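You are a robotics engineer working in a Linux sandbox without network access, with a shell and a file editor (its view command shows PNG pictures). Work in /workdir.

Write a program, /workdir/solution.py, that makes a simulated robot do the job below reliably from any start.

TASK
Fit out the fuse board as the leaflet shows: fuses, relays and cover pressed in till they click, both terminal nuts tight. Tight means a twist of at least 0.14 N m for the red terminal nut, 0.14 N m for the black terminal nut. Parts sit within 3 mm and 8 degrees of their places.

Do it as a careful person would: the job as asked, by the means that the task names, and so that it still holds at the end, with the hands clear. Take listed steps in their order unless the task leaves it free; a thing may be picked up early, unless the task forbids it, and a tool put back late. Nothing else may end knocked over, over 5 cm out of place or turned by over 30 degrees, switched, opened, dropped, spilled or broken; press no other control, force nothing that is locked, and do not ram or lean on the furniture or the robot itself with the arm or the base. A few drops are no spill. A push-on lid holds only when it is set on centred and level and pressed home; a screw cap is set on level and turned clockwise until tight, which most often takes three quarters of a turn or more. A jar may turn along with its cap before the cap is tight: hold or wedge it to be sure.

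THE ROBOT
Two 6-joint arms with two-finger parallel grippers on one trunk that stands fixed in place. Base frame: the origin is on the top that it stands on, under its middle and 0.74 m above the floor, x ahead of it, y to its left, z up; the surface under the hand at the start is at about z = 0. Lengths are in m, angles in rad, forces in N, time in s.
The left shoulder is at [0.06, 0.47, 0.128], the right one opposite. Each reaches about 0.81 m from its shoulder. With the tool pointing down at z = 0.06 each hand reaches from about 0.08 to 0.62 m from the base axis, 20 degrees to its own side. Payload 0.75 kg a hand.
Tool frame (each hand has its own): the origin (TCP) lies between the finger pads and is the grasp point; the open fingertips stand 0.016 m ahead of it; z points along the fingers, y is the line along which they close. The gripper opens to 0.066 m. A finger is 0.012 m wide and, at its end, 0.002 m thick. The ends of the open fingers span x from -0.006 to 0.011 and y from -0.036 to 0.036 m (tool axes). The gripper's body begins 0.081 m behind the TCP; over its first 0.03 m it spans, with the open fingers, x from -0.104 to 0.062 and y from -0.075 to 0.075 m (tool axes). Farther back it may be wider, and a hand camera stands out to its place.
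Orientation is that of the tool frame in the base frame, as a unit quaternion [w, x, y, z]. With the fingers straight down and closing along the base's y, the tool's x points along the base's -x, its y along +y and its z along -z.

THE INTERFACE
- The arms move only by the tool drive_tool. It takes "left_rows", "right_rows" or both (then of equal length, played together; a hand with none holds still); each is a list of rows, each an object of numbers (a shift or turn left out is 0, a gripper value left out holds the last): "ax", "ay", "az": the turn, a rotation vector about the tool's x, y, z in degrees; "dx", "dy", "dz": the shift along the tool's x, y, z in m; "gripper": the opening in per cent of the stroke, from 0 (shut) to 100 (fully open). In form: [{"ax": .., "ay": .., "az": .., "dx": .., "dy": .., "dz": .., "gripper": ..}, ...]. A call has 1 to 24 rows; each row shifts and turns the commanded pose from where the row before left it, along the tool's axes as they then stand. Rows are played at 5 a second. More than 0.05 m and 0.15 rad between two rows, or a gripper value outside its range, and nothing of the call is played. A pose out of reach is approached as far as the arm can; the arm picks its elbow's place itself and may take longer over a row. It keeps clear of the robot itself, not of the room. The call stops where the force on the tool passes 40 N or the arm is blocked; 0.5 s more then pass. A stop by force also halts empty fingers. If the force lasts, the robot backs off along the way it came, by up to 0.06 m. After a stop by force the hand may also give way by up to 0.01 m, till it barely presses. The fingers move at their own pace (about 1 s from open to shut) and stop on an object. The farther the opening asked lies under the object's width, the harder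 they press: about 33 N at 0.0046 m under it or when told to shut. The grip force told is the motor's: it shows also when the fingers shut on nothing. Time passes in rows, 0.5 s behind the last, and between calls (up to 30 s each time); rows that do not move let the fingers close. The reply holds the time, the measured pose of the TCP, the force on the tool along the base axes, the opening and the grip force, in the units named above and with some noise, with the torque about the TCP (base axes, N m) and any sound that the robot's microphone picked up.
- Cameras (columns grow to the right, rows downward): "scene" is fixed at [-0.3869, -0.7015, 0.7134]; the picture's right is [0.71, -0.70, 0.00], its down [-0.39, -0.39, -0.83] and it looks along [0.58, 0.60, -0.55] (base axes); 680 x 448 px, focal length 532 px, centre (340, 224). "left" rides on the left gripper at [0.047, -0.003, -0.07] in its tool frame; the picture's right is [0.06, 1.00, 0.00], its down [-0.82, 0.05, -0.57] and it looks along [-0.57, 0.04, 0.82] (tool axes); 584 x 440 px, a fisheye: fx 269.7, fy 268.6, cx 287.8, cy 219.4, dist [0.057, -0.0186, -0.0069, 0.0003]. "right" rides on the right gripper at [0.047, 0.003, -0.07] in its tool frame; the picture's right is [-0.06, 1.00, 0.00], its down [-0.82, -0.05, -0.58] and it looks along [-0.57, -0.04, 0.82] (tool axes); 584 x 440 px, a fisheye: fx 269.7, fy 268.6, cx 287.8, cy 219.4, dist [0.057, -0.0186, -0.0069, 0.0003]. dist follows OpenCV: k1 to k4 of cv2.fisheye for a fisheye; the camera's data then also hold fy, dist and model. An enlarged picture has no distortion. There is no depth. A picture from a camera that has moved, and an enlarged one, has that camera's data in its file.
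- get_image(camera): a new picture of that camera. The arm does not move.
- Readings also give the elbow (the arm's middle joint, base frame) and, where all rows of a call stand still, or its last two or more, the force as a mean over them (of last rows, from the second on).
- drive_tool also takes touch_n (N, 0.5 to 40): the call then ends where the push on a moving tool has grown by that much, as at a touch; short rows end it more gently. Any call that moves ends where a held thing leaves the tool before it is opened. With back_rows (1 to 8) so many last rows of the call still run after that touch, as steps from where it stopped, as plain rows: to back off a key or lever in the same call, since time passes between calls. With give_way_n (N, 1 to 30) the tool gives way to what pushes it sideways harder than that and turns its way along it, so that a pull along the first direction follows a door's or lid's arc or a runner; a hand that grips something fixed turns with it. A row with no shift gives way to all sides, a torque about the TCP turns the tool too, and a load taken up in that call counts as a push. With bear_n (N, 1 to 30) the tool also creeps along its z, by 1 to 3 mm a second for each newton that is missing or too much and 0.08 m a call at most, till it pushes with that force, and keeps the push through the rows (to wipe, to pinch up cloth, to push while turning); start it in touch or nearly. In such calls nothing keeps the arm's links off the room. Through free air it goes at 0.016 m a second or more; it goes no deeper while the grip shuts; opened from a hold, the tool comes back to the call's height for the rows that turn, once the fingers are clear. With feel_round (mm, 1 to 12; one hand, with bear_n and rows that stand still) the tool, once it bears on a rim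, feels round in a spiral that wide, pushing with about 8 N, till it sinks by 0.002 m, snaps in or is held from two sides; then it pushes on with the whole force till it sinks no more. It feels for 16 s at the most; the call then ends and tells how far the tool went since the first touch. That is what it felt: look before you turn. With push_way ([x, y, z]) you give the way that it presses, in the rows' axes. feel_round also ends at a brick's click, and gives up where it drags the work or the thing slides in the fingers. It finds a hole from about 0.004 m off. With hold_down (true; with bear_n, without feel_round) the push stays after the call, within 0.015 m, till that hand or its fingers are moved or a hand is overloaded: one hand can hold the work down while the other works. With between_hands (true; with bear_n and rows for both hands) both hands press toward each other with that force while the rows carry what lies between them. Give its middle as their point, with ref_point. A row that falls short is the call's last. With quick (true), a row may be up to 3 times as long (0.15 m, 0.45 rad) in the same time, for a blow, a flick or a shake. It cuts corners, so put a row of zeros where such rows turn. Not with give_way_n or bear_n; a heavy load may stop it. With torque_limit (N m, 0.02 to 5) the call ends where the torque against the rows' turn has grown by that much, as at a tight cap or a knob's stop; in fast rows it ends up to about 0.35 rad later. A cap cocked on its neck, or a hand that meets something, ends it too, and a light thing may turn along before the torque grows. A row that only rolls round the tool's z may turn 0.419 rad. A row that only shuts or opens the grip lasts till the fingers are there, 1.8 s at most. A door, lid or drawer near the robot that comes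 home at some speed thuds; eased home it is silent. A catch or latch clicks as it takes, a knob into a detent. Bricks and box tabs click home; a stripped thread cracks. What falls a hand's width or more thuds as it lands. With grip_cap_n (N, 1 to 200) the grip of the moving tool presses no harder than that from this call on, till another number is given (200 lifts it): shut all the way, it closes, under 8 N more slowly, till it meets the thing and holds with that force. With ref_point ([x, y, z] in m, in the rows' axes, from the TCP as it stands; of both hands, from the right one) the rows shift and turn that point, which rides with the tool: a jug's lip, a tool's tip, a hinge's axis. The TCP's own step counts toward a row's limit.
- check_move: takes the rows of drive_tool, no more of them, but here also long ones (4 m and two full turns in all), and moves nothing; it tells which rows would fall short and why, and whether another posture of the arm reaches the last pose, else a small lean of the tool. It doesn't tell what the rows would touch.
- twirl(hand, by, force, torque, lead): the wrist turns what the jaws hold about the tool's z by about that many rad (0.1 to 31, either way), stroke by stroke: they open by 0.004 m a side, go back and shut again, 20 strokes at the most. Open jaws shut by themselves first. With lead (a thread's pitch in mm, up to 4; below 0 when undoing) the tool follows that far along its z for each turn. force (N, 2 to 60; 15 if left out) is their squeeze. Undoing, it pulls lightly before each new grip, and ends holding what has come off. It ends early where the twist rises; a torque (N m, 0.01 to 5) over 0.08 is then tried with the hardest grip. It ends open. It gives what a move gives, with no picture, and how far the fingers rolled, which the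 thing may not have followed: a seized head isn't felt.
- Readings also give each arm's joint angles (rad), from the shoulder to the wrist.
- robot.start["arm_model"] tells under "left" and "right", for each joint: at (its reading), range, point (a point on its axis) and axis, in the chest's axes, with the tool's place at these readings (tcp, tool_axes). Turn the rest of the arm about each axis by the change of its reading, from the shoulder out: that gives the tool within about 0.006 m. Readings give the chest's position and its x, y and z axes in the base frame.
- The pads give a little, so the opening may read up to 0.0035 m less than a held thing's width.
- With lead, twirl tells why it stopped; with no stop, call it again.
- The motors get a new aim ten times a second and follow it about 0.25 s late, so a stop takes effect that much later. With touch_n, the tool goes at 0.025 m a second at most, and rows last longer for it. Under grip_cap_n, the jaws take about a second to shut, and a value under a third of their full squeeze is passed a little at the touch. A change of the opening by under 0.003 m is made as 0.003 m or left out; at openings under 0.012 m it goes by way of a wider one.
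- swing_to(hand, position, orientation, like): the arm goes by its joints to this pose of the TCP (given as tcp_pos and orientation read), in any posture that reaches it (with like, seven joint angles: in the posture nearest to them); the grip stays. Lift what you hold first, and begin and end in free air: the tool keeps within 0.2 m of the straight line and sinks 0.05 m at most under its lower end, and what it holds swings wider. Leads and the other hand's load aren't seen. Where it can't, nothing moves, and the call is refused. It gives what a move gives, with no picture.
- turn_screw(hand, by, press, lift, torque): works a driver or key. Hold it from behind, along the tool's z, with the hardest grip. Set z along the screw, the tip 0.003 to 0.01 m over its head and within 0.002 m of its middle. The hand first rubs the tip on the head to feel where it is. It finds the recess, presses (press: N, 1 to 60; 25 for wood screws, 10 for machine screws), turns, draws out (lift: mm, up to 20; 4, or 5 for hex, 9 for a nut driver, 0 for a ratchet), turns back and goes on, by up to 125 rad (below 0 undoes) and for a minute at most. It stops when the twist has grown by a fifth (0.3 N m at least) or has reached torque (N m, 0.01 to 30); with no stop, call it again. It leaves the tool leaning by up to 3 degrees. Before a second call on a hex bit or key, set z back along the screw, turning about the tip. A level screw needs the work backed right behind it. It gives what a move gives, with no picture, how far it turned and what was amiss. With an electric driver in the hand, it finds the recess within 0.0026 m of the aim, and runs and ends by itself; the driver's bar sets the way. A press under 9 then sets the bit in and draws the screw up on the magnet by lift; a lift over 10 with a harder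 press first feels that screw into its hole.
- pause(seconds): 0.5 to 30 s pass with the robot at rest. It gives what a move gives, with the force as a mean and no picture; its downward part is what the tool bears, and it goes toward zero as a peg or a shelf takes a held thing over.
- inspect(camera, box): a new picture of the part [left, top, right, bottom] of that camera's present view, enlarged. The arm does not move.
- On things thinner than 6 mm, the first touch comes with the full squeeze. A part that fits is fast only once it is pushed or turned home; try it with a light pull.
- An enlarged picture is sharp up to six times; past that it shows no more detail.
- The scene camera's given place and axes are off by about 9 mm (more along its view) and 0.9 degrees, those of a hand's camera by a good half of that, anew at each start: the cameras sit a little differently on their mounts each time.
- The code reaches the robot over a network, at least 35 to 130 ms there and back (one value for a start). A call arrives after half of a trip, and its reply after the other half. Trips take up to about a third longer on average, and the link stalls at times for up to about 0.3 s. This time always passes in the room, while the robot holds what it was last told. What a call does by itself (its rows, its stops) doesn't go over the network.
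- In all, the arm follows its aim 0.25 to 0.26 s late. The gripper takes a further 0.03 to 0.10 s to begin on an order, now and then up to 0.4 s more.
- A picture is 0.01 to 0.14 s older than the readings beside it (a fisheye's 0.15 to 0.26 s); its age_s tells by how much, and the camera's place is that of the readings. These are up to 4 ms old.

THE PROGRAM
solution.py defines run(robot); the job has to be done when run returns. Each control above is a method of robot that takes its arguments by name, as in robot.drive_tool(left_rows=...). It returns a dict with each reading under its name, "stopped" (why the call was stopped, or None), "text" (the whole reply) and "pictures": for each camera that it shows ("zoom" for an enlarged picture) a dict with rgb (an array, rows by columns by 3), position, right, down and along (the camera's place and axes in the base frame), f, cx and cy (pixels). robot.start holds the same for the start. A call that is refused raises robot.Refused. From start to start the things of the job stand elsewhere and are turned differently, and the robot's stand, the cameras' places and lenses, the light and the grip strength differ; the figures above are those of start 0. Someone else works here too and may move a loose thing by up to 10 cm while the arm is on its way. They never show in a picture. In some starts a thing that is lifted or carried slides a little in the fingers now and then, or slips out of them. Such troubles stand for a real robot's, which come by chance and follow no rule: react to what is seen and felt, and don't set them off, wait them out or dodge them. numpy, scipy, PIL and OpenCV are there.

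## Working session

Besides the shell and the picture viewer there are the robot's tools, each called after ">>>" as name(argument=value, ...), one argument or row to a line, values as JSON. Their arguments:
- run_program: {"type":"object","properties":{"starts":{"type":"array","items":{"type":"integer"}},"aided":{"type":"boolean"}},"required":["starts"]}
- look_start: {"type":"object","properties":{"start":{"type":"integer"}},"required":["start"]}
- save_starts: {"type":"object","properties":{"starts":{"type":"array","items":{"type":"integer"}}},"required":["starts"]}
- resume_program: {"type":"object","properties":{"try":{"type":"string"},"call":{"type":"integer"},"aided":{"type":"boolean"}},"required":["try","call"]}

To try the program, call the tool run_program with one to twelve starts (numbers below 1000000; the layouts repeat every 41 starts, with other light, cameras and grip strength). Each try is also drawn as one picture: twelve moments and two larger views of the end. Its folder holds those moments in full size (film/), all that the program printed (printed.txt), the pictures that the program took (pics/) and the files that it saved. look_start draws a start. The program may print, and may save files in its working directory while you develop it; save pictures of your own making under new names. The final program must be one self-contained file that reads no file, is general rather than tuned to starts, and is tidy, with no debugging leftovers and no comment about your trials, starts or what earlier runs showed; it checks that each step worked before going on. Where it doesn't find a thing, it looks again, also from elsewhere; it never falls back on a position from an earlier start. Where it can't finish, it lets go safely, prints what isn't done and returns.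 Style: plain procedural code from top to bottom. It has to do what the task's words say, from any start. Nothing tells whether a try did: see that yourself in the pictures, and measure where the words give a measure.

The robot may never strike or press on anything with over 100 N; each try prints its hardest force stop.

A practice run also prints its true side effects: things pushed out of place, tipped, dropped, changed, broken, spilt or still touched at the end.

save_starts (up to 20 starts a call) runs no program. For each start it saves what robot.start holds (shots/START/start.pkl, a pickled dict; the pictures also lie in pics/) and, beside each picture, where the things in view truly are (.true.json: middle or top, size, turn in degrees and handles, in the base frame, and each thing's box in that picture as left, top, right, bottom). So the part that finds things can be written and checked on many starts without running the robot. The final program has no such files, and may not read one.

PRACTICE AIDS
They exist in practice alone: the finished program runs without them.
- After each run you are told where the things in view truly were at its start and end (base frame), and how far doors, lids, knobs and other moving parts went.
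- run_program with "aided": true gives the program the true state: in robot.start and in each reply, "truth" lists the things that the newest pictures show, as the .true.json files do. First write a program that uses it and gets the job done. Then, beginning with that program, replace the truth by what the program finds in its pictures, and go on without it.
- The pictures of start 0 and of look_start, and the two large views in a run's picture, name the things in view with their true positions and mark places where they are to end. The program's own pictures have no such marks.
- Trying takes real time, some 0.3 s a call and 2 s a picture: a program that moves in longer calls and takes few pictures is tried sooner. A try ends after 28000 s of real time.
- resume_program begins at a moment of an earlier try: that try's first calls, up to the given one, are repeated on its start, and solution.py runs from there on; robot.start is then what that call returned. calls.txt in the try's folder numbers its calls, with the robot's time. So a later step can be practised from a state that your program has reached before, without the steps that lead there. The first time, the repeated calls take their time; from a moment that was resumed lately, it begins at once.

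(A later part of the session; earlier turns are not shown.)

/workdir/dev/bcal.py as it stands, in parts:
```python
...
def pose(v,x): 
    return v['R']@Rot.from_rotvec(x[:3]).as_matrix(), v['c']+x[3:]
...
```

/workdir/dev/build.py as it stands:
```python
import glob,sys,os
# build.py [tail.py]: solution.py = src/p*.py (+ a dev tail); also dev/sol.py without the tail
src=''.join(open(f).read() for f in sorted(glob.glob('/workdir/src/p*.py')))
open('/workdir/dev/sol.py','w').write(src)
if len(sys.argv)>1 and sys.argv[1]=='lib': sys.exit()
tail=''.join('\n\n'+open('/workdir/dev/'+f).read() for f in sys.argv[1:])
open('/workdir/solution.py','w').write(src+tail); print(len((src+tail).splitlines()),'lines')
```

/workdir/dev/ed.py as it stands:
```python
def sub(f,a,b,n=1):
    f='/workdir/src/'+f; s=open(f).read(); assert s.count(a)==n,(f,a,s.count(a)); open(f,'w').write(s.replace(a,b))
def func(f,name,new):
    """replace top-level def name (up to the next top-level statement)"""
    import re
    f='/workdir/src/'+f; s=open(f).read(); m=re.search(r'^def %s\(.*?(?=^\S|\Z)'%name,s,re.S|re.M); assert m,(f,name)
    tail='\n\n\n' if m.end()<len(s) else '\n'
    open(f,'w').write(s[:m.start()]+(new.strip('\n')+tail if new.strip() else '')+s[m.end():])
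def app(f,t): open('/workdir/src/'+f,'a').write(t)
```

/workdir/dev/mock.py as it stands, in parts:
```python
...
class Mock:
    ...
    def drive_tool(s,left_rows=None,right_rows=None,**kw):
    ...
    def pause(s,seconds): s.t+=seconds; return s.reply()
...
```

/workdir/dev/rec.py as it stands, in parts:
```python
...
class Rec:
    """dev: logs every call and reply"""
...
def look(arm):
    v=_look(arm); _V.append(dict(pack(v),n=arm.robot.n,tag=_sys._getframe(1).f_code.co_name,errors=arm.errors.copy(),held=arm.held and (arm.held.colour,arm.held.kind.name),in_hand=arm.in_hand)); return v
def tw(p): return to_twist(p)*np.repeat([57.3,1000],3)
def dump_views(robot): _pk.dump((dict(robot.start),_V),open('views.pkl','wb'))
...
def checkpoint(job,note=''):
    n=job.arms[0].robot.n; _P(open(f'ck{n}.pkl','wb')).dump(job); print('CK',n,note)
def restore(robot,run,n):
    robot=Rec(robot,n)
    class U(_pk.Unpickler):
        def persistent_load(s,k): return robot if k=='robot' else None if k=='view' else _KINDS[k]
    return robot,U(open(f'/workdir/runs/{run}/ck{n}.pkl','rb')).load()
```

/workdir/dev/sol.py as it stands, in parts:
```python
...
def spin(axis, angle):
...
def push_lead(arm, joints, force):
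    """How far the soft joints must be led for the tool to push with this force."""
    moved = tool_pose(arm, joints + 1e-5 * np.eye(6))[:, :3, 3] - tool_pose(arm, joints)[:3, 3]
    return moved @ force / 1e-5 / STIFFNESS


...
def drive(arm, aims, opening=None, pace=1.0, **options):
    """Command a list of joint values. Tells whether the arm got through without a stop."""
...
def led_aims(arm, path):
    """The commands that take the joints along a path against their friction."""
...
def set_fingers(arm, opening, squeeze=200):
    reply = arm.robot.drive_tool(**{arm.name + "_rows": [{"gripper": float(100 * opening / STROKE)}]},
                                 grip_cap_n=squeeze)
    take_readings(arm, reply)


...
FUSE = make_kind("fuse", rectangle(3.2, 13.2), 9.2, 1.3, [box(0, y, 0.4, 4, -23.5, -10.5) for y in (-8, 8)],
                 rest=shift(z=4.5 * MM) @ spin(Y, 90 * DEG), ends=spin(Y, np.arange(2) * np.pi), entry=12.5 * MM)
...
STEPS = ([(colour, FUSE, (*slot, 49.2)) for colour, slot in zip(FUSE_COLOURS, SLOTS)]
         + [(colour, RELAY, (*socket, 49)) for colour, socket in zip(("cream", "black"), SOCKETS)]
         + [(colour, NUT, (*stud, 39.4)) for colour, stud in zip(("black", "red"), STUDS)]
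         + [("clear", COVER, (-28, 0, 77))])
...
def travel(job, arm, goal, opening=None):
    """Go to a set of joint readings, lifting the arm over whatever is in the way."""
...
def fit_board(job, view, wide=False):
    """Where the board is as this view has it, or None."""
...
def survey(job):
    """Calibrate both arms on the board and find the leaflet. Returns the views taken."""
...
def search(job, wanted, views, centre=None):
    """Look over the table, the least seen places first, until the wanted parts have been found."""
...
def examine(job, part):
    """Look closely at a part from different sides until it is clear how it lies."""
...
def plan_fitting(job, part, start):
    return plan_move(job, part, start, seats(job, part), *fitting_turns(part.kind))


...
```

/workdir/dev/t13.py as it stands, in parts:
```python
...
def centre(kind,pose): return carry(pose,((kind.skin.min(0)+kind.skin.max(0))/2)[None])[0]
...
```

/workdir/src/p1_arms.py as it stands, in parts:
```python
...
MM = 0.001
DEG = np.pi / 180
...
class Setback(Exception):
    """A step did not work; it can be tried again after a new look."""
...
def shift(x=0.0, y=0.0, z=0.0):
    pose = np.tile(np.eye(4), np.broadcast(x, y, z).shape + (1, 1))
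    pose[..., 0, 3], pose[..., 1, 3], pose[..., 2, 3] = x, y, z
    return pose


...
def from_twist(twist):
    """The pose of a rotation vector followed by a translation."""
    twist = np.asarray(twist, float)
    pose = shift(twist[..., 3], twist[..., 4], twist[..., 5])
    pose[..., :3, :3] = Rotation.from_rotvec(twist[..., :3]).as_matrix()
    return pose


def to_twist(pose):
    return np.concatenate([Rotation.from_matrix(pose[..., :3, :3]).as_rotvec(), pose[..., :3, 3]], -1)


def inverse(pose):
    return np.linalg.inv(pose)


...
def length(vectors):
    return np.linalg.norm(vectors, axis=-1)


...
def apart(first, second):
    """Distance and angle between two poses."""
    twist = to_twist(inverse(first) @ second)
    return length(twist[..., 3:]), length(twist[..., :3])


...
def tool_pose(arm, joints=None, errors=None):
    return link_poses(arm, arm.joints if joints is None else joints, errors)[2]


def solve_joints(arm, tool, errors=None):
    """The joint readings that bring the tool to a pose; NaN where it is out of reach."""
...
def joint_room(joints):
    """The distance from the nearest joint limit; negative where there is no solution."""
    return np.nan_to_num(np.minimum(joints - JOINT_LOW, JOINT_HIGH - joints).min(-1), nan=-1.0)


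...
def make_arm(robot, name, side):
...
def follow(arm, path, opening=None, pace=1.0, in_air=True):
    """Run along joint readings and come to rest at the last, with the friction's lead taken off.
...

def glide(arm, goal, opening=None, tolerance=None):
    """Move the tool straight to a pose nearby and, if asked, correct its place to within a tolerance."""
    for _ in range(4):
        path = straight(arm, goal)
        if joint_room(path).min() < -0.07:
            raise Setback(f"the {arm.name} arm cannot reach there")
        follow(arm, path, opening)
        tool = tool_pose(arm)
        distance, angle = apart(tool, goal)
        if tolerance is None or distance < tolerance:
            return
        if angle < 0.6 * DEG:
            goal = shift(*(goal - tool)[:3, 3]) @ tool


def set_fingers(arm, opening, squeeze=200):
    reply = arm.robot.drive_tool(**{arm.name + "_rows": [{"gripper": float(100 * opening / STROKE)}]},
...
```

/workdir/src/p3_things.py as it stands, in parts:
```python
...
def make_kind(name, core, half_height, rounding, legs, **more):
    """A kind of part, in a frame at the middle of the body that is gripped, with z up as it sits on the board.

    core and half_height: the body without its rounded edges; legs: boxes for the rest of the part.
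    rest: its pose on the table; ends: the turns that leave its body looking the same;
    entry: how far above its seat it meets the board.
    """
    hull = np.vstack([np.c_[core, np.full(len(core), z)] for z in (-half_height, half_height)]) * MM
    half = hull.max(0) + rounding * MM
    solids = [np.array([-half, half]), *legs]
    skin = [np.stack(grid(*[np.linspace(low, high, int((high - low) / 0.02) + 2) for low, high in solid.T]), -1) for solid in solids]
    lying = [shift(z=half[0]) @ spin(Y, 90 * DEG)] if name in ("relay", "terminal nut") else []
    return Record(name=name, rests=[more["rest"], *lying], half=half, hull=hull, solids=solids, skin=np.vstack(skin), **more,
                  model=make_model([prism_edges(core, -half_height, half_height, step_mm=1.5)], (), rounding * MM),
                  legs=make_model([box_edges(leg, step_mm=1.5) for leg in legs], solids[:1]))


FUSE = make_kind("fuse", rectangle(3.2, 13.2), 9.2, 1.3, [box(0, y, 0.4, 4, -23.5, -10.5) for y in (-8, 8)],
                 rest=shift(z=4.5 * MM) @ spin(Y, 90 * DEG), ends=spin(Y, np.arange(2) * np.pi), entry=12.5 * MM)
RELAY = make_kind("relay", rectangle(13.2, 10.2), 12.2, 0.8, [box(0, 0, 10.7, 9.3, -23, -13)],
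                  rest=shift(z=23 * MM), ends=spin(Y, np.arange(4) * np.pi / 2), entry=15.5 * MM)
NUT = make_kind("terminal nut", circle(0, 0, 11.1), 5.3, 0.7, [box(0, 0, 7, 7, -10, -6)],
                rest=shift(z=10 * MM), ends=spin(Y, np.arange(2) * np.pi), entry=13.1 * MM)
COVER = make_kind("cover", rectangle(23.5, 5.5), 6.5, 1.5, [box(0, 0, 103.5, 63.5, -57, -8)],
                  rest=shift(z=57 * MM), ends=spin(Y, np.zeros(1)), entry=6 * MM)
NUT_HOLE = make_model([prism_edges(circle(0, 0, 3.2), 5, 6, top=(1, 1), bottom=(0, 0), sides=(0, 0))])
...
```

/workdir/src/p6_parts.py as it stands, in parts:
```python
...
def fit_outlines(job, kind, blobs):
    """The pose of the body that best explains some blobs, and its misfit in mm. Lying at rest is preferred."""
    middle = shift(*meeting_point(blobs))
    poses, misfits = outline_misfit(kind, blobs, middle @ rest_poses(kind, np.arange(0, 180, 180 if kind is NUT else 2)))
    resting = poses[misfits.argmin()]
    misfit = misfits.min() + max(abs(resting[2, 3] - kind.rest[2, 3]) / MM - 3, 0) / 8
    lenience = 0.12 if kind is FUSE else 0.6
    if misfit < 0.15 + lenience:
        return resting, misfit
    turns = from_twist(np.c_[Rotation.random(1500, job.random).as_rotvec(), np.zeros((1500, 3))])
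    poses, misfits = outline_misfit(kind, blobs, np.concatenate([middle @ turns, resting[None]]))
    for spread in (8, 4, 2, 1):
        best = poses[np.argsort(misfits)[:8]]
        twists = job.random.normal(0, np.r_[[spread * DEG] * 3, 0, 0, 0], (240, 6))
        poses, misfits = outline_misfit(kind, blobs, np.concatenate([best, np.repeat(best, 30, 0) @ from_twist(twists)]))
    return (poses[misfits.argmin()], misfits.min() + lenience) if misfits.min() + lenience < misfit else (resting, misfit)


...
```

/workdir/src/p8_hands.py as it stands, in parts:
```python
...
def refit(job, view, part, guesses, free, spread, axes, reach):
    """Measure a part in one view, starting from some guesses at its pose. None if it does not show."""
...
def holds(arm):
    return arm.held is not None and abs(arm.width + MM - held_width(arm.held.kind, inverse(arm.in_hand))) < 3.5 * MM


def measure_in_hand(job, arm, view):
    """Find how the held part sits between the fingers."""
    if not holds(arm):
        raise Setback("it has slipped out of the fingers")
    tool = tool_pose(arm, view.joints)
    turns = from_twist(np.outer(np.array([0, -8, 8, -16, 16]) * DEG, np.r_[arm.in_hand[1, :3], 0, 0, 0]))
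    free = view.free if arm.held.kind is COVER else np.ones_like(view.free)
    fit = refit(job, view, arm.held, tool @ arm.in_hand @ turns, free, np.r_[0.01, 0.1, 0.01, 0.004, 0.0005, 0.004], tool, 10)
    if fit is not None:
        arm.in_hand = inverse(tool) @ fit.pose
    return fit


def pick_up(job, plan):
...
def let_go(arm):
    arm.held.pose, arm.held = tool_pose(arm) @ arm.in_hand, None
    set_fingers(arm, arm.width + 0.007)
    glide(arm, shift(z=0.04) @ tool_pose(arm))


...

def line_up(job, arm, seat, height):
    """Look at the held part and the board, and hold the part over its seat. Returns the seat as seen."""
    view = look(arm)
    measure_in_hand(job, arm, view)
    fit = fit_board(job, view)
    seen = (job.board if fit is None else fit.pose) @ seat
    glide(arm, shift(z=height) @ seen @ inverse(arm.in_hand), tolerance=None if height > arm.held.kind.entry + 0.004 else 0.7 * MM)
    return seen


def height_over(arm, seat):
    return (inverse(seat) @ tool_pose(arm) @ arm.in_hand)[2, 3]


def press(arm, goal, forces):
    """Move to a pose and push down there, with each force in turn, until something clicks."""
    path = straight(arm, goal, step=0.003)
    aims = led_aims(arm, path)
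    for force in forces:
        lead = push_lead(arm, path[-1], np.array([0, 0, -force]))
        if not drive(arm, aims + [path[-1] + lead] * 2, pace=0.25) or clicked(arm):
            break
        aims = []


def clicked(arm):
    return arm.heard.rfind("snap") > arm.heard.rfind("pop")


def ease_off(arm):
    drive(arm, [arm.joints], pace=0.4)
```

View /workdir/view/a.png

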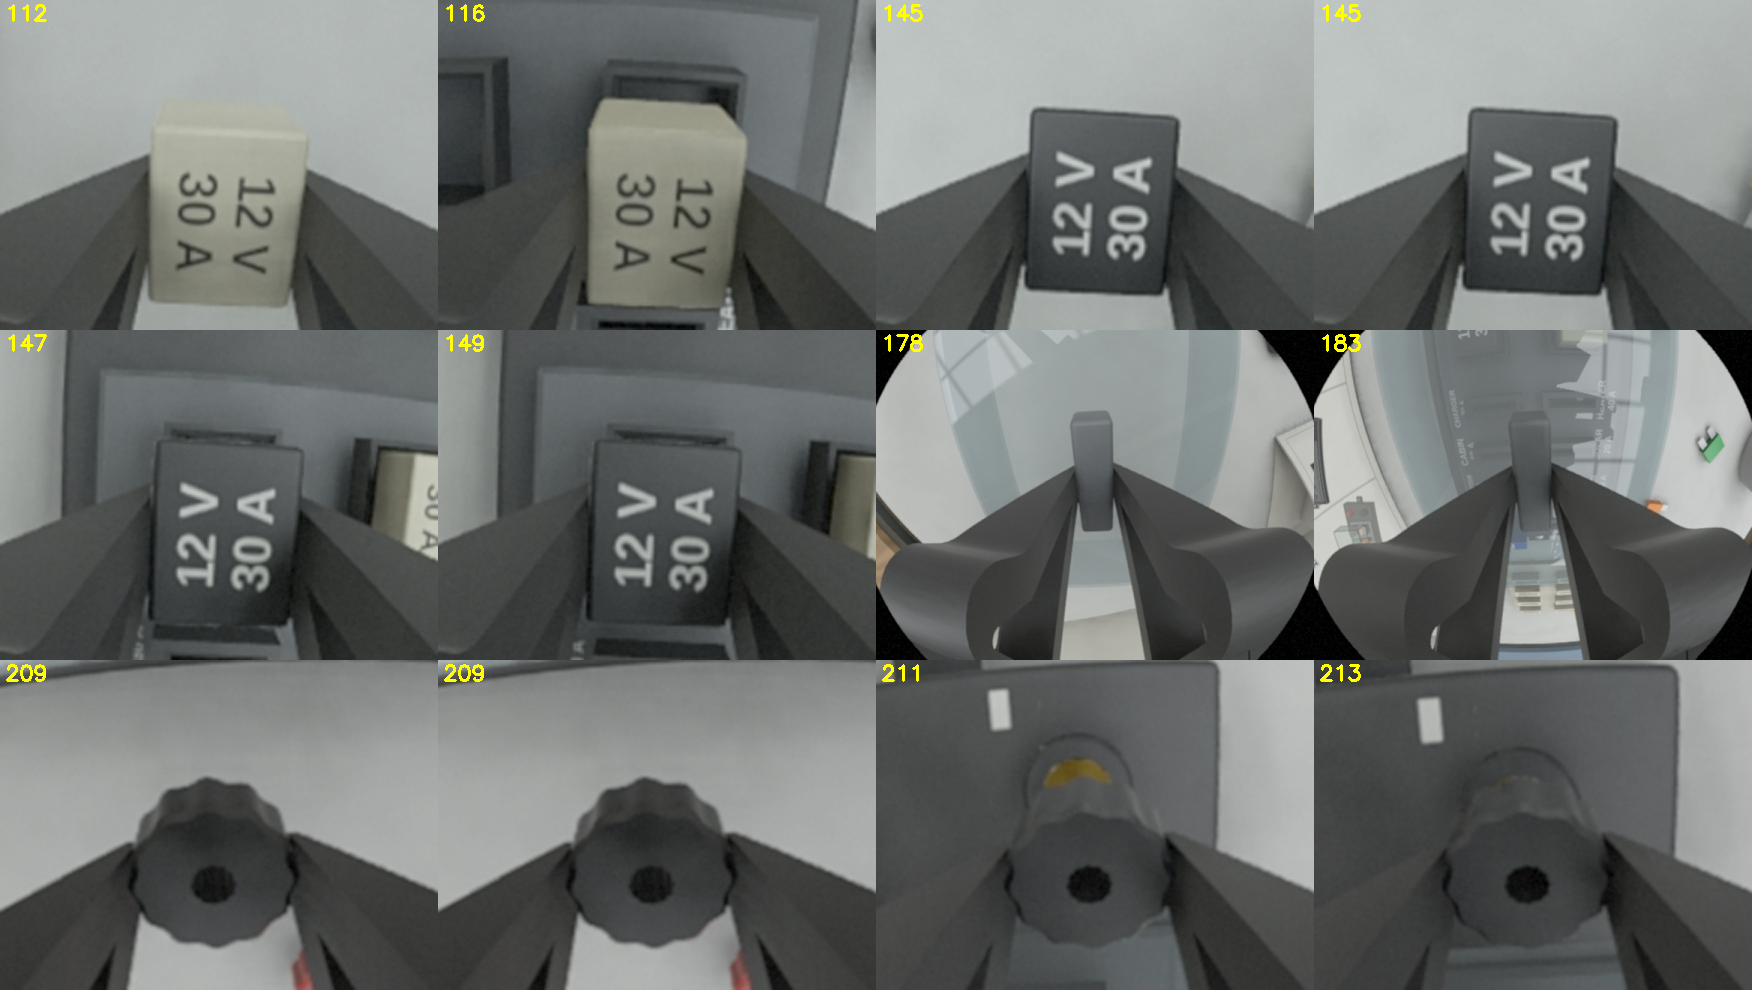

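```bash
cd /workdir/dev && python3 - <<'E'
from ed import *
func('p1_arms.py','glide','''
def glide(arm, goal, opening=None, tolerance=None):
    """Move the tool straight through free air and, if asked, correct its place to within a tolerance."""
    for _ in range(4):
        follow(arm, straight(arm, goal), opening)
        tool = tool_pose(arm)
        if tolerance is None or length((goal - tool)[:3, 3] * [1, 1, 0.6]) < tolerance:
            return
        if apart(tool, goal)[1] < 0.6 * DEG:
            goal = shift(*(goal - tool)[:3, 3]) @ tool


def creep(arm, goal):
    """Move the tool slowly and straight where it may be in touch with something."""
    follow(arm, straight(arm, goal, step=0.003), in_air=False)
''')
func('p1_arms.py','straight','''
def straight(arm, goal, step=0.012):
    """Joint readings along the straight way of the tool to a pose."""
    start = tool_pose(arm)
    twist = to_twist(inverse(start) @ goal)
    count = int(max(length(twist[3:]) / step, length(twist[:3]) / 0.1)) + 1
    path = solve_joints(arm, start @ from_twist(np.arange(1, count + 1)[:, None] / count * twist))
    if joint_room(path).min() < -0.07:
        raise Setback(f"the {arm.name} arm cannot reach there")
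    return path
''')
sub('p6_parts.py',"""    lenience = 0.12""","""    if abs(resting[2, 3] - kind.rest[2, 3]) < (3 if kind is FUSE else 5) * MM:
        resting[2, 3] += 0.75 * (kind.rest[2, 3] - resting[2, 3])
    lenience = 0.12""")
sub('p8_hands.py',"""    fit = refit(job, view, arm.held, tool @ arm.in_hand @ turns, free, np.r_[0.01, 0.1, 0.01, 0.004, 0.0005, 0.004], tool, 10)
""","""    fit, slid = (refit(job, view, arm.held, tool @ arm.in_hand @ some, free, np.r_[0.01, pitch, 0.01, 0.004, 0.0005, 0.004], tool, reach)
                 for some, pitch, reach in ((turns[:1], 0.02, 8), (turns, 0.1, 24)))
    if slid is not None and slid.share > (0.5 if fit is None else fit.share + 0.1):
        fit = slid
""")
app('p8_hands.py','''

def feel_round(arm):
    """Let the arm feel for the opening under the part that it holds."""
    down = [float(value) for value in -tool_pose(arm)[2, :3]]
    take_readings(arm, arm.robot.drive_tool(**{arm.name + "_rows": [{"dz": 0.0}] * 2}, bear_n=9, feel_round=4, push_way=down))
    arm.aim = arm.joints
''')
E
cat > xc.py <<'E'
def new_job(robot):
    return Record(arms=[make_arm(robot,'left',1),make_arm(robot,'right',-1)],sightings=[],random=np.random.default_rng(0),board_place=np.zeros(3),leaflet_found=False,
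       parts=[Record(colour=c,kind=k,seat=s,pose=None,fitted=False,scale=1,sureness=0,views=[None]) for c,k,s in STEPS])
_mih=measure_in_hand
def measure_in_hand(job,arm,view):
    h=arm.in_hand; f=_mih(job,arm,view); print('  inhand',arm.robot.n,f and round(f.share,2),tw(inverse(h)@arm.in_hand)); return f
def st(arm,seat,k): print(' ',k,round(arm.robot.t),tw(inverse(seat)@tool_pose(arm)@arm.in_hand),arm.force,arm.stopped,arm.heard.split())
_tr=take_readings
def take_readings(arm,r): _tr(arm,r); arm.r=r
E
cat > x12.py <<'E'
def run(robot):
    n=67 if robot.start['t']<150 else 102
    robot,job=restore(robot,'023_start3',n); arm=job.arm; e=arm.held.kind.entry
    try:
        arm.aim=arm.joints
        for dx,dy in [(0,0),(2.5,0),(0,2.5),(-2.5,0),(0,-2.5),(3,3),(0,0)]:
            arm.heard=''; print('OFF',dx,dy)
            line_up(job,arm,job.on@shift(dx*MM,dy*MM),e+.006); seat=line_up(job,arm,job.on@shift(dx*MM,dy*MM),e+.002)@shift(-dx*MM,-dy*MM); st(arm,seat,'lined')
            creep(arm,seat@shift(dx*MM,dy*MM,-.001)@inverse(arm.in_hand)); st(arm,seat,'down')
            if height_over(arm,seat)>(.008 if n==67 else .003):
                feel_round(arm); st(arm,seat,'felt'); print('   ',[l for l in arm.r['text'].split('\n') if not l.startswith(('t:','left','right','chest'))])
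            if not clicked(arm) and height_over(arm,seat)<.008:
                press(arm,shift(z=-height_over(arm,seat))@tool_pose(arm),(12,18,24)); st(arm,seat,'pressed'); ease_off(arm)
            creep(arm,shift(z=.03)@tool_pose(arm)); st(arm,seat,'up')
    finally: dump_views(robot)
E
python3 build.py rec.py xc.py x12.py
```

```text
1525 lines
```

>>> resume_program(
  try="023_start3",
  call=102,
)

```text
start 3: the program ran to its end; ended at 356 s after 66 calls; force stops 0; side effects: fb relay1 is still touched; picture: runs/027_start3/film.png
truly, at the start (base frame, m): blue fuse middle [0.134, 0.153, 0.005], turned -48.0 degrees; red fuse middle [0.467, 0.369, 0.005], turned -85.0 degrees; orange fuse middle [0.477, 0.187, 0.005], turned 149.0 degrees; green fuse middle [0.254, 0.377, 0.005], turned -71.0 degrees; yellow fuse middle [0.486, 0.256, 0.005], turned -20.0 degrees; green fuse middle [0.252, 0.023, 0.005], turned -177.0 degrees; yellow fuse middle [0.492, 0.482, 0.005], turned -23.0 degrees; orange fuse middle [0.24, 0.276, 0.005], turned 77.0 degrees; black relay middle [0.355, 0.566, 0.018], turned 106.0 degrees; cream relay middle [0.17, 0.368, 0.018], turned -6.0 degrees; red terminal nut middle [0.446, -0.086, 0.008], turned 75.0 degrees; black terminal nut middle [0.205, 0.143, 0.008], turned 133.0 degrees; fuse cover middle [0.103, -0.266, 0.033], turned 149.0 degrees
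truly, at the end (base frame, m): blue fuse middle [0.384, 0.206, 0.043], turned -90.0 degrees; red fuse middle [0.467, 0.369, 0.005], turned -85.0 degrees; orange fuse middle [0.477, 0.187, 0.005], turned 149.0 degrees; green fuse middle [0.254, 0.377, 0.005], turned -71.0 degrees; yellow fuse middle [0.486, 0.256, 0.005], turned -20.0 degrees; green fuse middle [0.252, 0.023, 0.005], turned -177.0 degrees; yellow fuse middle [0.492, 0.482, 0.005], turned -23.0 degrees; orange fuse middle [0.24, 0.276, 0.005], turned 77.0 degrees; black relay middle [0.355, 0.566, 0.018], turned 106.0 degrees; cream relay middle [0.334, 0.06, 0.072], turned 89.0 degrees; red terminal nut middle [0.446, -0.086, 0.008], turned 75.0 degrees; black terminal nut middle [0.205, 0.143, 0.008], turned 133.0 degrees; fuse cover middle [0.103, -0.266, 0.033], turned 149.0 degrees; leaflet middle [0.639, 0.151, 0.133], turned -85.0 degrees
k and bears again, or is held from two sides; the commanded pose is now the measured one']
  up 284 [-0.14 -0.27 -0.28 -0.77 -0.03 24.18] [-0.9  1.2 -3. ] None ['snap', 'pop']
OFF 0 -2.5
  inhand 142 0.78 [ 0.12 -1.98  0.3   0.2   0.07  0.01]
  inhand 144 0.76 [ 0.2  -0.07 -0.1  -0.04 -0.02 -0.1 ]
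  lined 289 [-0.31  0.22  0.35 -0.41 -2.5  16.66] [-1.5  1.4 -1.8] None []
  down 292 [ 0.29 -0.44 -0.15  1.69 -0.4   3.6 ] [ 2.9 -3.9  2. ] None []
  felt 303 [ 2.01 -2.81  0.56  0.87 -0.54 -0.33] [-1.9  3.5 -1.3] stopped in row 2 (left hand): it sank and bears again, or is held from two sides; the commanded pose is now the measured one ['snap']
    ['the left tool went since the first touch: [-0.0009, 0.0021, -0.0043]', 'heard: snap', 'stopped in row 2 (left hand): it sank and bears again, or is held from two sides; the commanded pose is now the measured one']
  up 306 [ 1.56 -2.44  0.43  0.19 -2.31 24.5 ] [ 0.4 -1.4 -2.7] None ['snap', 'pop']
OFF 3 3
  inhand 151 0.82 [ 0.2   0.4  -0.06 -0.19  0.08  0.71]
  inhand 153 0.74 [-0.31  0.23  0.04  0.05 -0.03 -0.22]
  lined 313 [-0.2   0.32 -0.08  2.11  2.42 17.22] [-2.8  6.1 -2.2] None []
  down 316 [-0.06 -0.19 -0.15  3.9   2.65  4.6 ] [ 1.4 -1.6  4. ] None []
  felt 331 [ 0.07 -1.17 -0.21  2.32  0.8  -1.31] [-2.6  3.4 -3. ] stopped in row 2 (left hand): it sank and bears again, or is held from two sides; the commanded pose is now the measured one ['snap']
    ['the left tool went since the first touch: [-0.0017, 0.0028, -0.006]', 'heard: snap', 'stopped in row 2 (left hand): it sank and bears again, or is held from two sides; the commanded pose is now the measured one']
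  up 334 [-0.21 -0.64 -0.15  2.04  0.88 23.78] [-0.2  2.  -2. ] None ['snap', 'pop']
OFF 0 0
  inhand 161 0.76 [-0.38 -0.28 -0.17 -0.17 -0.11  0.43]
  inhand 163 0.83 [ 0.09  0.16 -0.02 -0.02  0.02 -0.15]
  lined 338 [-0.01  0.13 -0.05 -0.58 -0.02 17.08] [-0.1 -0.3  1.2] None []
  down 341 [ 0.14 -0.06  0.13  0.99  0.26  4.  ] [ 1.6 -3.3  5.3] None []
  felt 353 [ 0.32 -1.11 -0.79  1.85  0.35 -1.09] [-3.6  5.4 -6.2] stopped in row 2 (left hand): it sank and bears again, or is held from two sides; the commanded pose is now the measured one ['snap']
    ['the left tool went since the first touch: [0.0001, -0.0005, -0.0053]', 'heard: snap', 'stopped in row 2 (left hand): it sank and bears again, or is held from two sides; the commanded pose is now the measured one']
  up 356 [-0.04 -0.65 -0.79  1.48  0.08 26.47] [-3.2  4.9 -2.8] None ['snap', 'pop']
```

>>> resume_program(
  try="023_start3",
  call=67,
)

```text
start 3: the program ran to its end; ended at 271 s after 77 calls; force stops 0; side effects: fb fuse0 is still touched; picture: runs/028_start3/film.png
truly, at the start (base frame, m): blue fuse middle [0.134, 0.153, 0.005], turned -48.0 degrees; red fuse middle [0.467, 0.369, 0.005], turned -85.0 degrees; orange fuse middle [0.477, 0.187, 0.005], turned 149.0 degrees; green fuse middle [0.254, 0.377, 0.005], turned -71.0 degrees; yellow fuse middle [0.486, 0.256, 0.005], turned -20.0 degrees; green fuse middle [0.252, 0.023, 0.005], turned -177.0 degrees; yellow fuse middle [0.492, 0.482, 0.005], turned -23.0 degrees; orange fuse middle [0.24, 0.276, 0.005], turned 77.0 degrees; black relay middle [0.355, 0.566, 0.018], turned 106.0 degrees; cream relay middle [0.17, 0.368, 0.018], turned -6.0 degrees; red terminal nut middle [0.446, -0.086, 0.008], turned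 75.0 degrees; black terminal nut middle [0.205, 0.143, 0.008], turned 133.0 degrees; fuse cover middle [0.103, -0.266, 0.033], turned 149.0 degrees
truly, at the end (base frame, m): blue fuse middle [0.384, 0.207, 0.074], turned -90.0 degrees; red fuse middle [0.467, 0.369, 0.005], turned -85.0 degrees; orange fuse middle [0.477, 0.187, 0.005], turned 149.0 degrees; green fuse middle [0.254, 0.377, 0.005], turned -71.0 degrees; yellow fuse middle [0.486, 0.256, 0.005], turned -20.0 degrees; green fuse middle [0.252, 0.023, 0.005], turned -177.0 degrees; yellow fuse middle [0.492, 0.482, 0.005], turned -23.0 degrees; orange fuse middle [0.24, 0.276, 0.005], turned 77.0 degrees; black relay middle [0.355, 0.566, 0.018], turned 106.0 degrees; cream relay middle [0.17, 0.368, 0.018], turned -6.0 degrees; red terminal nut middle [0.446, -0.086, 0.008], turned 75.0 degrees; black terminal nut middle [0.205, 0.143, 0.008], turned 133.0 degrees; fuse cover middle [0.103, -0.266, 0.033], turned 149.0 degrees; leaflet middle [0.639, 0.151, 0.133], turned -85.0 degrees
nt since the first touch: [-0.0072, 0.0009, -0.0081]', 'stopped in row 2 (left hand): it sank and bears again, or is held from two sides; the commanded pose is now the measured one']
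  pressed 200 [ 1.82 -1.19  2.33  2.05 -0.55 -0.81] [ 6.8 -3.3 14.4] None ['snap']
  up 204 [ 1.38 -0.99  2.78  1.11 -1.15 27.02] [-2.2  1.3 -2.4] None ['snap', 'pop']
OFF -2.5 0
  inhand 100 0.92 [-0.04 -0.89 -0.34  0.07 -0.03  1.19]
  inhand 102 0.92 [ 0.06 -0.19  0.09 -0.04  0.04  0.06]
  lined 210 [-0.14  0.19 -0.1  -3.06 -0.92 13.66] [ 2.   0.4 -1.2] None []
  down 212 [ 0.26 -0.6  -0.41  0.67  0.22  5.18] [1.4 1.5 7.2] None []
  pressed 216 [ 0.48 -0.48 -0.64  0.31  0.03 -0.61] [ 1.9 -4.7 15.1] None ['snap']
  up 220 [ 0.81 -0.48 -0.67  0.96  1.28 32.74] [ 3.7 -0.4 -1.1] None ['snap', 'pop']
OFF 0 -2.5
  inhand 113 0.85 [-0.26 -2.83 -0.04  0.42 -0.03  0.48]
  inhand 115 0.86 [-0.07 -0.21  0.01  0.01  0.   -0.04]
  lined 226 [ 0.06 -0.25 -0.18 -0.09 -2.39 14.46] [ 2.   0.  -1.6] None []
  down 228 [ 0.37 -0.57  0.32  0.67 -0.25  4.38] [-1.8  3.3  7.5] None []
  pressed 231 [ 0.58 -0.52  0.41  1.05 -0.15 -0.22] [ 5.5 -2.9 14.7] None ['snap']
  up 235 [ 0.76 -0.43  0.91  1.25  0.62 29.46] [ 1.6  0.1 -0.6] None ['snap', 'pop']
OFF 3 3
  inhand 124 0.91 [ 0.08 -0.61  0.03  0.05  0.05  0.18]
  inhand 126 0.94 [ 0.04  0.05  0.03 -0.03 -0.02  0.05]
  lined 238 [ 0.04  0.02  0.08  2.98  3.57 15.21] [-0.6  0.2  0.1] None []
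  down 240 [ 1.09 -1.42 -0.21  6.42  4.35 11.77] [-7.3  4.2 14.2] None []
  felt 250 [ 1.53 -1.26 -0.42  4.59 -0.51  4.7 ] [-1.1  0.5  3.6] stopped in row 2 (left hand): it sank and bears again, or is held from two sides; the commanded pose is now the measured one []
    ['the left tool went since the first touch: [-0.005, 0.0018, -0.0072]', 'stopped in row 2 (left hand): it sank and bears again, or is held from two sides; the commanded pose is now the measured one']
  pressed 253 [ 1.38 -1.04 -0.24  4.26 -0.43 -0.25] [ 3.3 -2.3 13.5] None ['snap']
  up 257 [ 1.32 -0.91 -0.18  3.25 -0.64 26.95] [-0.1  0.  -1.7] None ['snap', 'pop']
OFF 0 0
  inhand 134 0.91 [-0.03  2.79  0.07 -0.25 -0.01  0.74]
  inhand 136 0.82 [-0.12 -0.03  0.03 -0.01 -0.04 -0.05]
  lined 262 [-0.2   0.26  0.14  0.1  -0.49 13.65] [ 3.5 -1.2 -0.7] None []
  down 264 [ 0.1  -0.45 -0.2   0.73 -0.56  5.42] [-1.1  3.4  6.3] None []
  pressed 267 [ 0.32 -0.44 -0.18  0.66 -0.42 -0.34] [ 4.1 -4.  16.9] None ['snap']
  up 271 [ 0.52 -0.54 -0.11  0.99 -0.11 30.4 ] [ 1.8 -0.6 -1.1] None ['snap', 'pop']
```

```bash
cd /workdir && grep -v -e inhand -e "tool went" runs/027_start3/printed.txt | cut -c1-100; grep -v -e inhand -e "tool went" runs/028_start3/printed.txt | cut -c1-100 | head -20
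```

```text
OFF 0 0
  lined 194 [-0.32  0.31 -0.11 -0.76 -0.71 18.1 ] [-2.7  3.1 -1.9] None []
  down 196 [ 0.12 -0.54 -0.32  1.66  0.82  4.76] [ 2.7 -3.9  5.6] None []
  felt 205 [ 0.43 -1.69 -0.82  2.59  1.19 -0.77] [-1.2  1.8 -0.9] stopped in row 2 (left hand): it s
  up 208 [ 0.36 -1.46 -0.72  2.51  1.08 25.04] [ 3.9 -5.4  0.2] None ['snap', 'pop']
OFF 2.5 0
  lined 215 [-0.18  0.02 -0.25  2.19 -0.4  15.63] [ 0.4 -0.1 -1.5] None []
  down 217 [ 0.1  -0.02  0.29  1.94  0.04  4.3 ] [ 2.4 -1.2  7.1] None []
  felt 231 [ 0.69 -1.81 -0.26  0.36  0.19 -1.78] [-1.6  2.2 -0.7] stopped in row 2 (left hand): it s
  up 235 [ 0.45 -1.43  0.01  0.21 -0.39 23.94] [ 0.5 -0.8 -2.2] None ['snap', 'pop']
OFF 0 2.5
  lined 238 [ 0.09  0.04 -0.07  0.33  2.29 16.57] [ 3.1 -3.9 -0.6] None []
  down 240 [ 0.07 -0.32  0.45  0.92  2.05  4.66] [-2.3  3.3  5.6] None []
  felt 257 [-0.45 -0.8  -0.1   1.98  0.75 -0.15] [-1.4 -1.6 12.2] None []
  pressed 259 [-0.21 -0.89 -0.29  1.85  0.71 -2.02] [-3.9  1.1 17. ] None ['snap']
  up 263 [-0.1   0.07  0.32 -4.31  7.39 15.36] [ 1.5 -1.5 -0.6] None ['snap', 'pop']
OFF -2.5 0
  lined 270 [-0.15  0.04 -0.18 -1.96 -0.52 18.02] [ 2.6 -3.8 -0.3] None []
  down 272 [ 0.24 -0.23  0.15 -0.71  0.46  4.37] [-2.4  3.7 -1.3] None []
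  felt 281 [ 0.13 -0.8  -0.4   1.24  0.15 -1.09] [-2.3  3.6 -2.8] stopped in row 2 (left hand): it s
  up 284 [-0.14 -0.27 -0.28 -0.77 -0.03 24.18] [-0.9  1.2 -3. ] None ['snap', 'pop']
OFF 0 -2.5
  lined 289 [-0.31  0.22  0.35 -0.41 -2.5  16.66] [-1.5  1.4 -1.8] None []
  down 292 [ 0.29 -0.44 -0.15  1.69 -0.4   3.6 ] [ 2.9 -3.9  2. ] None []
  felt 303 [ 2.01 -2.81  0.56  0.87 -0.54 -0.33] [-1.9  3.5 -1.3] stopped in row 2 (left hand): it s
  up 306 [ 1.56 -2.44  0.43  0.19 -2.31 24.5 ] [ 0.4 -1.4 -2.7] None ['snap', 'pop']
OFF 3 3
  lined 313 [-0.2   0.32 -0.08  2.11  2.42 17.22] [-2.8  6.1 -2.2] None []
  down 316 [-0.06 -0.19 -0.15  3.9   2.65  4.6 ] [ 1.4 -1.6  4. ] None []
  felt 331 [ 0.07 -1.17 -0.21  2.32  0.8  -1.31] [-2.6  3.4 -3. ] stopped in row 2 (left hand): it s
  up 334 [-0.21 -0.64 -0.15  2.04  0.88 23.78] [-0.2  2.  -2. ] None ['snap', 'pop']
OFF 0 0
  lined 338 [-0.01  0.13 -0.05 -0.58 -0.02 17.08] [-0.1 -0.3  1.2] None []
  down 341 [ 0.14 -0.06  0.13  0.99  0.26  4.  ] [ 1.6 -3.3  5.3] None []
  felt 353 [ 0.32 -1.11 -0.79  1.85  0.35 -1.09] [-3.6  5.4 -6.2] stopped in row 2 (left hand): it s
  up 356 [-0.04 -0.65 -0.79  1.48  0.08 26.47] [-3.2  4.9 -2.8] None ['snap', 'pop']
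OFF 0 0
  lined 152 [-0.15 -0.11 -0.36  0.23  0.11 14.98] [1.4 0.  1. ] None []
  down 154 [-0.02 -0.4   0.1   0.76  0.23  4.09] [-1.8  4.7  9. ] None []
  pressed 157 [-0.08 -0.29  0.22  0.97  0.42 -0.22] [ 4.7 -3.  13.9] None ['snap']
  up 161 [-0.16 -0.08  0.51  0.48  0.51 27.76] [-0.7  0.5 -0.4] None ['snap', 'pop']
OFF 2.5 0
  lined 165 [-0.29 -0.1   0.21  2.41  0.58 14.04] [ 2.7 -1.3 -1.2] None []
  down 167 [ 0.34 -0.46 -0.02  3.41 -0.31  4.9 ] [0.1 3.9 8.5] None []
  pressed 170 [ 0.7  -0.26  0.15  3.37 -0.42  0.29] [ 6.1 -2.8 13. ] None ['snap']
  up 174 [ 0.64 -0.31  0.19  3.39 -2.42 29.08] [-3.   0.2 -2. ] None ['snap', 'pop']
OFF 0 2.5
  lined 178 [-0.25  0.01  0.07 -0.11  2.76 13.87] [-0.5  0.4 -0.3] None []
  down 180 [ 1.17 -1.38  0.05  3.    5.79 11.95] [-2.6  2.9 13.9] None []
  felt 197 [ 1.52 -1.13  2.27  1.8  -0.44  3.63] [-0.7  1.5  1.9] stopped in row 2 (left hand): it s
  pressed 200 [ 1.82 -1.19  2.33  2.05 -0.55 -0.81] [ 6.8 -3.3 14.4] None ['snap']
  up 204 [ 1.38 -0.99  2.78  1.11 -1.15 27.02] [-2.2  1.3 -2.4] None ['snap', 'pop']
OFF -2.5 0
  lined 210 [-0.14  0.19 -0.1  -3.06 -0.92 13.66] [ 2.   0.4 -1.2] None []
  down 212 [ 0.26 -0.6  -0.41  0.67  0.22  5.18] [1.4 1.5 7.2] None []
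  pressed 216 [ 0.48 -0.48 -0.64  0.31  0.03 -0.61] [ 1.9 -4.7 15.1] None ['snap']
```

```bash
cd /workdir/dev && python3 - <<'E'
from ed import *
sub('p3_things.py',"entry: how far above its seat it meets the board.","entry: how far above its seat it meets the board; catch: where it sticks if it is off centre.")
sub('p3_things.py',"entry=12.5 * MM)","entry=12.5 * MM, catch=12 * MM)")
sub('p3_things.py',"entry=15.5 * MM)","entry=15.5 * MM, catch=5 * MM)")
sub('p3_things.py',"entry=13.1 * MM)","entry=13.1 * MM, catch=12.5 * MM)")
sub('p3_things.py',"entry=6 * MM)","entry=6 * MM, catch=6 * MM)")
s=open('/workdir/src/p8_hands.py').read(); s=s[:s.index('def line_up')].rstrip('\n')+'\n'
open('/workdir/src/p8_hands.py','w').write(s+'''

# ---------------------------------------------------------------- putting a part in

def line_up(job, arm, seat, height, tolerance=None):
    """Look at the held part and the board, and hold the part over its seat. Returns the seat as seen."""
    view = look(arm)
    measure_in_hand(job, arm, view)
    fit = fit_board(job, view)
    seen = (job.board if fit is None else fit.pose) @ seat
    glide(arm, shift(z=height) @ seen @ inverse(arm.in_hand), tolerance=tolerance)
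    return seen


def height_over(arm, seat):
    return (inverse(seat) @ tool_pose(arm) @ arm.in_hand)[2, 3]


def clicked(arm):
    return arm.heard.rfind("snap") > arm.heard.rfind("pop")


def feel_round(arm):
    """Let the arm feel for the opening under the part that it holds."""
    rows, down = arm.name + "_rows", [float(value) for value in -tool_pose(arm)[2, :3]]
    take_readings(arm, arm.robot.drive_tool(**{rows: [{"dz": 0.0}] * 2}, bear_n=9, feel_round=4, push_way=down))
    if not arm.stopped:
        nudge = dict(zip(("dx", "dy", "dz"), (0.002 * value for value in down)))
        take_readings(arm, arm.robot.drive_tool(**{rows: [nudge] * 6}, touch_n=0.5))
    arm.aim = arm.joints


def press_home(arm, depth):
    """Push the tool down by some depth, and then harder and harder until something clicks."""
    path = straight(arm, shift(z=-max(depth, 0)) @ tool_pose(arm), step=0.003)
    aims = led_aims(arm, path)
    for force in (11, 17, 23, 29):
        lead = push_lead(arm, path[-1], np.array([0, 0, -force]))
        if not drive(arm, aims + [path[-1] + lead] * 2, pace=0.25) or clicked(arm):
            break
        aims = []
    drive(arm, [arm.joints], pace=0.4)


def enter(job, arm, seat):
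    """Lower the held part into its place on the board. Returns the seat as seen, or None if the part sticks."""
    kind = arm.held.kind
    line_up(job, arm, seat, kind.entry + 0.007)
    seen = line_up(job, arm, seat, kind.entry + 0.0025, 0.9 * MM)
    creep(arm, shift(z=kind.catch - 0.006) @ seen @ inverse(arm.in_hand))
    if height_over(arm, seen) > kind.catch - 0.003 and not clicked(arm):
        feel_round(arm)
    return seen if height_over(arm, seen) < kind.catch - 0.0025 or clicked(arm) else None


def roll_to(arm, angle, **options):
    """Turn the wrist alone. Tells whether it got there without a stop."""
    return drive(arm, [np.r_[arm.aim[:5], angle]], **options)
''')
E
cat > x13.py <<'E'
def tq(arm): return np.array(arm.r[arm.name+'_wrist_torque'])
def run(robot):
    robot=Rec(robot); job=new_job(robot)
    try:
        views=survey(job); del job.fixtures['unseen']
        search(job,job.parts,views); checkpoint(job)
        for i in (10,11):
            part=job.parts[i]; examine(job,part); t0=_tm.time(); plan=plan_fitting(job,part,part.pose); arm=plan.arm; print(tw(part.pose),arm.name,tw(plan.grip),_tm.time()-t0)
            pick_up(job,plan); arm.heard=''
            travel(job,arm,solve_joints(arm,shift(z=NUT.entry+.022)@plan.goal@inverse(arm.in_hand)))
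            seat=enter(job,arm,inverse(job.board)@plan.goal); st(arm,plan.goal if seat is None else seat,seat is not None)
            if seat is None: seat=plan.goal
            job.arm,job.seat=arm,seat; checkpoint(job)
            drive(arm,[arm.joints+push_lead(arm,arm.joints,np.array([0,0,-5.]))])
            tot=0
            for k in range(13):
                r0=arm.joints[5]; ok=roll_to(arm,2.7,torque_limit=.12); tot+=arm.joints[5]-r0; st(arm,seat,(k,round(tot/6.283,2),tq(arm)[2]))
                if not ok: break
                if k==0: spot=(tool_pose(arm)@arm.in_hand)[:2,3]
                drive(arm,[arm.joints]); set_fingers(arm,.034)
                q=solve_joints(arm,shift(*spot,seat[2,3]+.0105)@spin(Y,np.pi)); q[5]=-2.7
                follow(arm,[q]); follow(arm,[q]); set_fingers(arm,0); arm.in_hand=inverse(tool_pose(arm))@shift(*spot,tool_pose(arm)[2,3]-.0105)
            checkpoint(job); look(arm); r0=arm.joints[5]
            for k in range(40):
                roll_to(arm,arm.aim[5]+(.02 if k<10 else .05)); m=[tq(arm)[2]]
                for _ in range(2): take_readings(arm,robot.pause(seconds=.5)); m.append(tq(arm)[2])
                print('   ',round(arm.aim[5]-r0,3),round(arm.joints[5]-r0,4),m,arm.width,arm.heard.split())
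                if np.mean(m)>(.3 if i==10 else 1.2) or arm.heard.strip() or arm.aim[5]>2.9: break
            drive(arm,[arm.joints]); let_go(arm); part.fitted=True; look(arm)
    finally: dump_views(robot)
E
python3 build.py rec.py xc.py x13.py
```

```text
1558 lines
```

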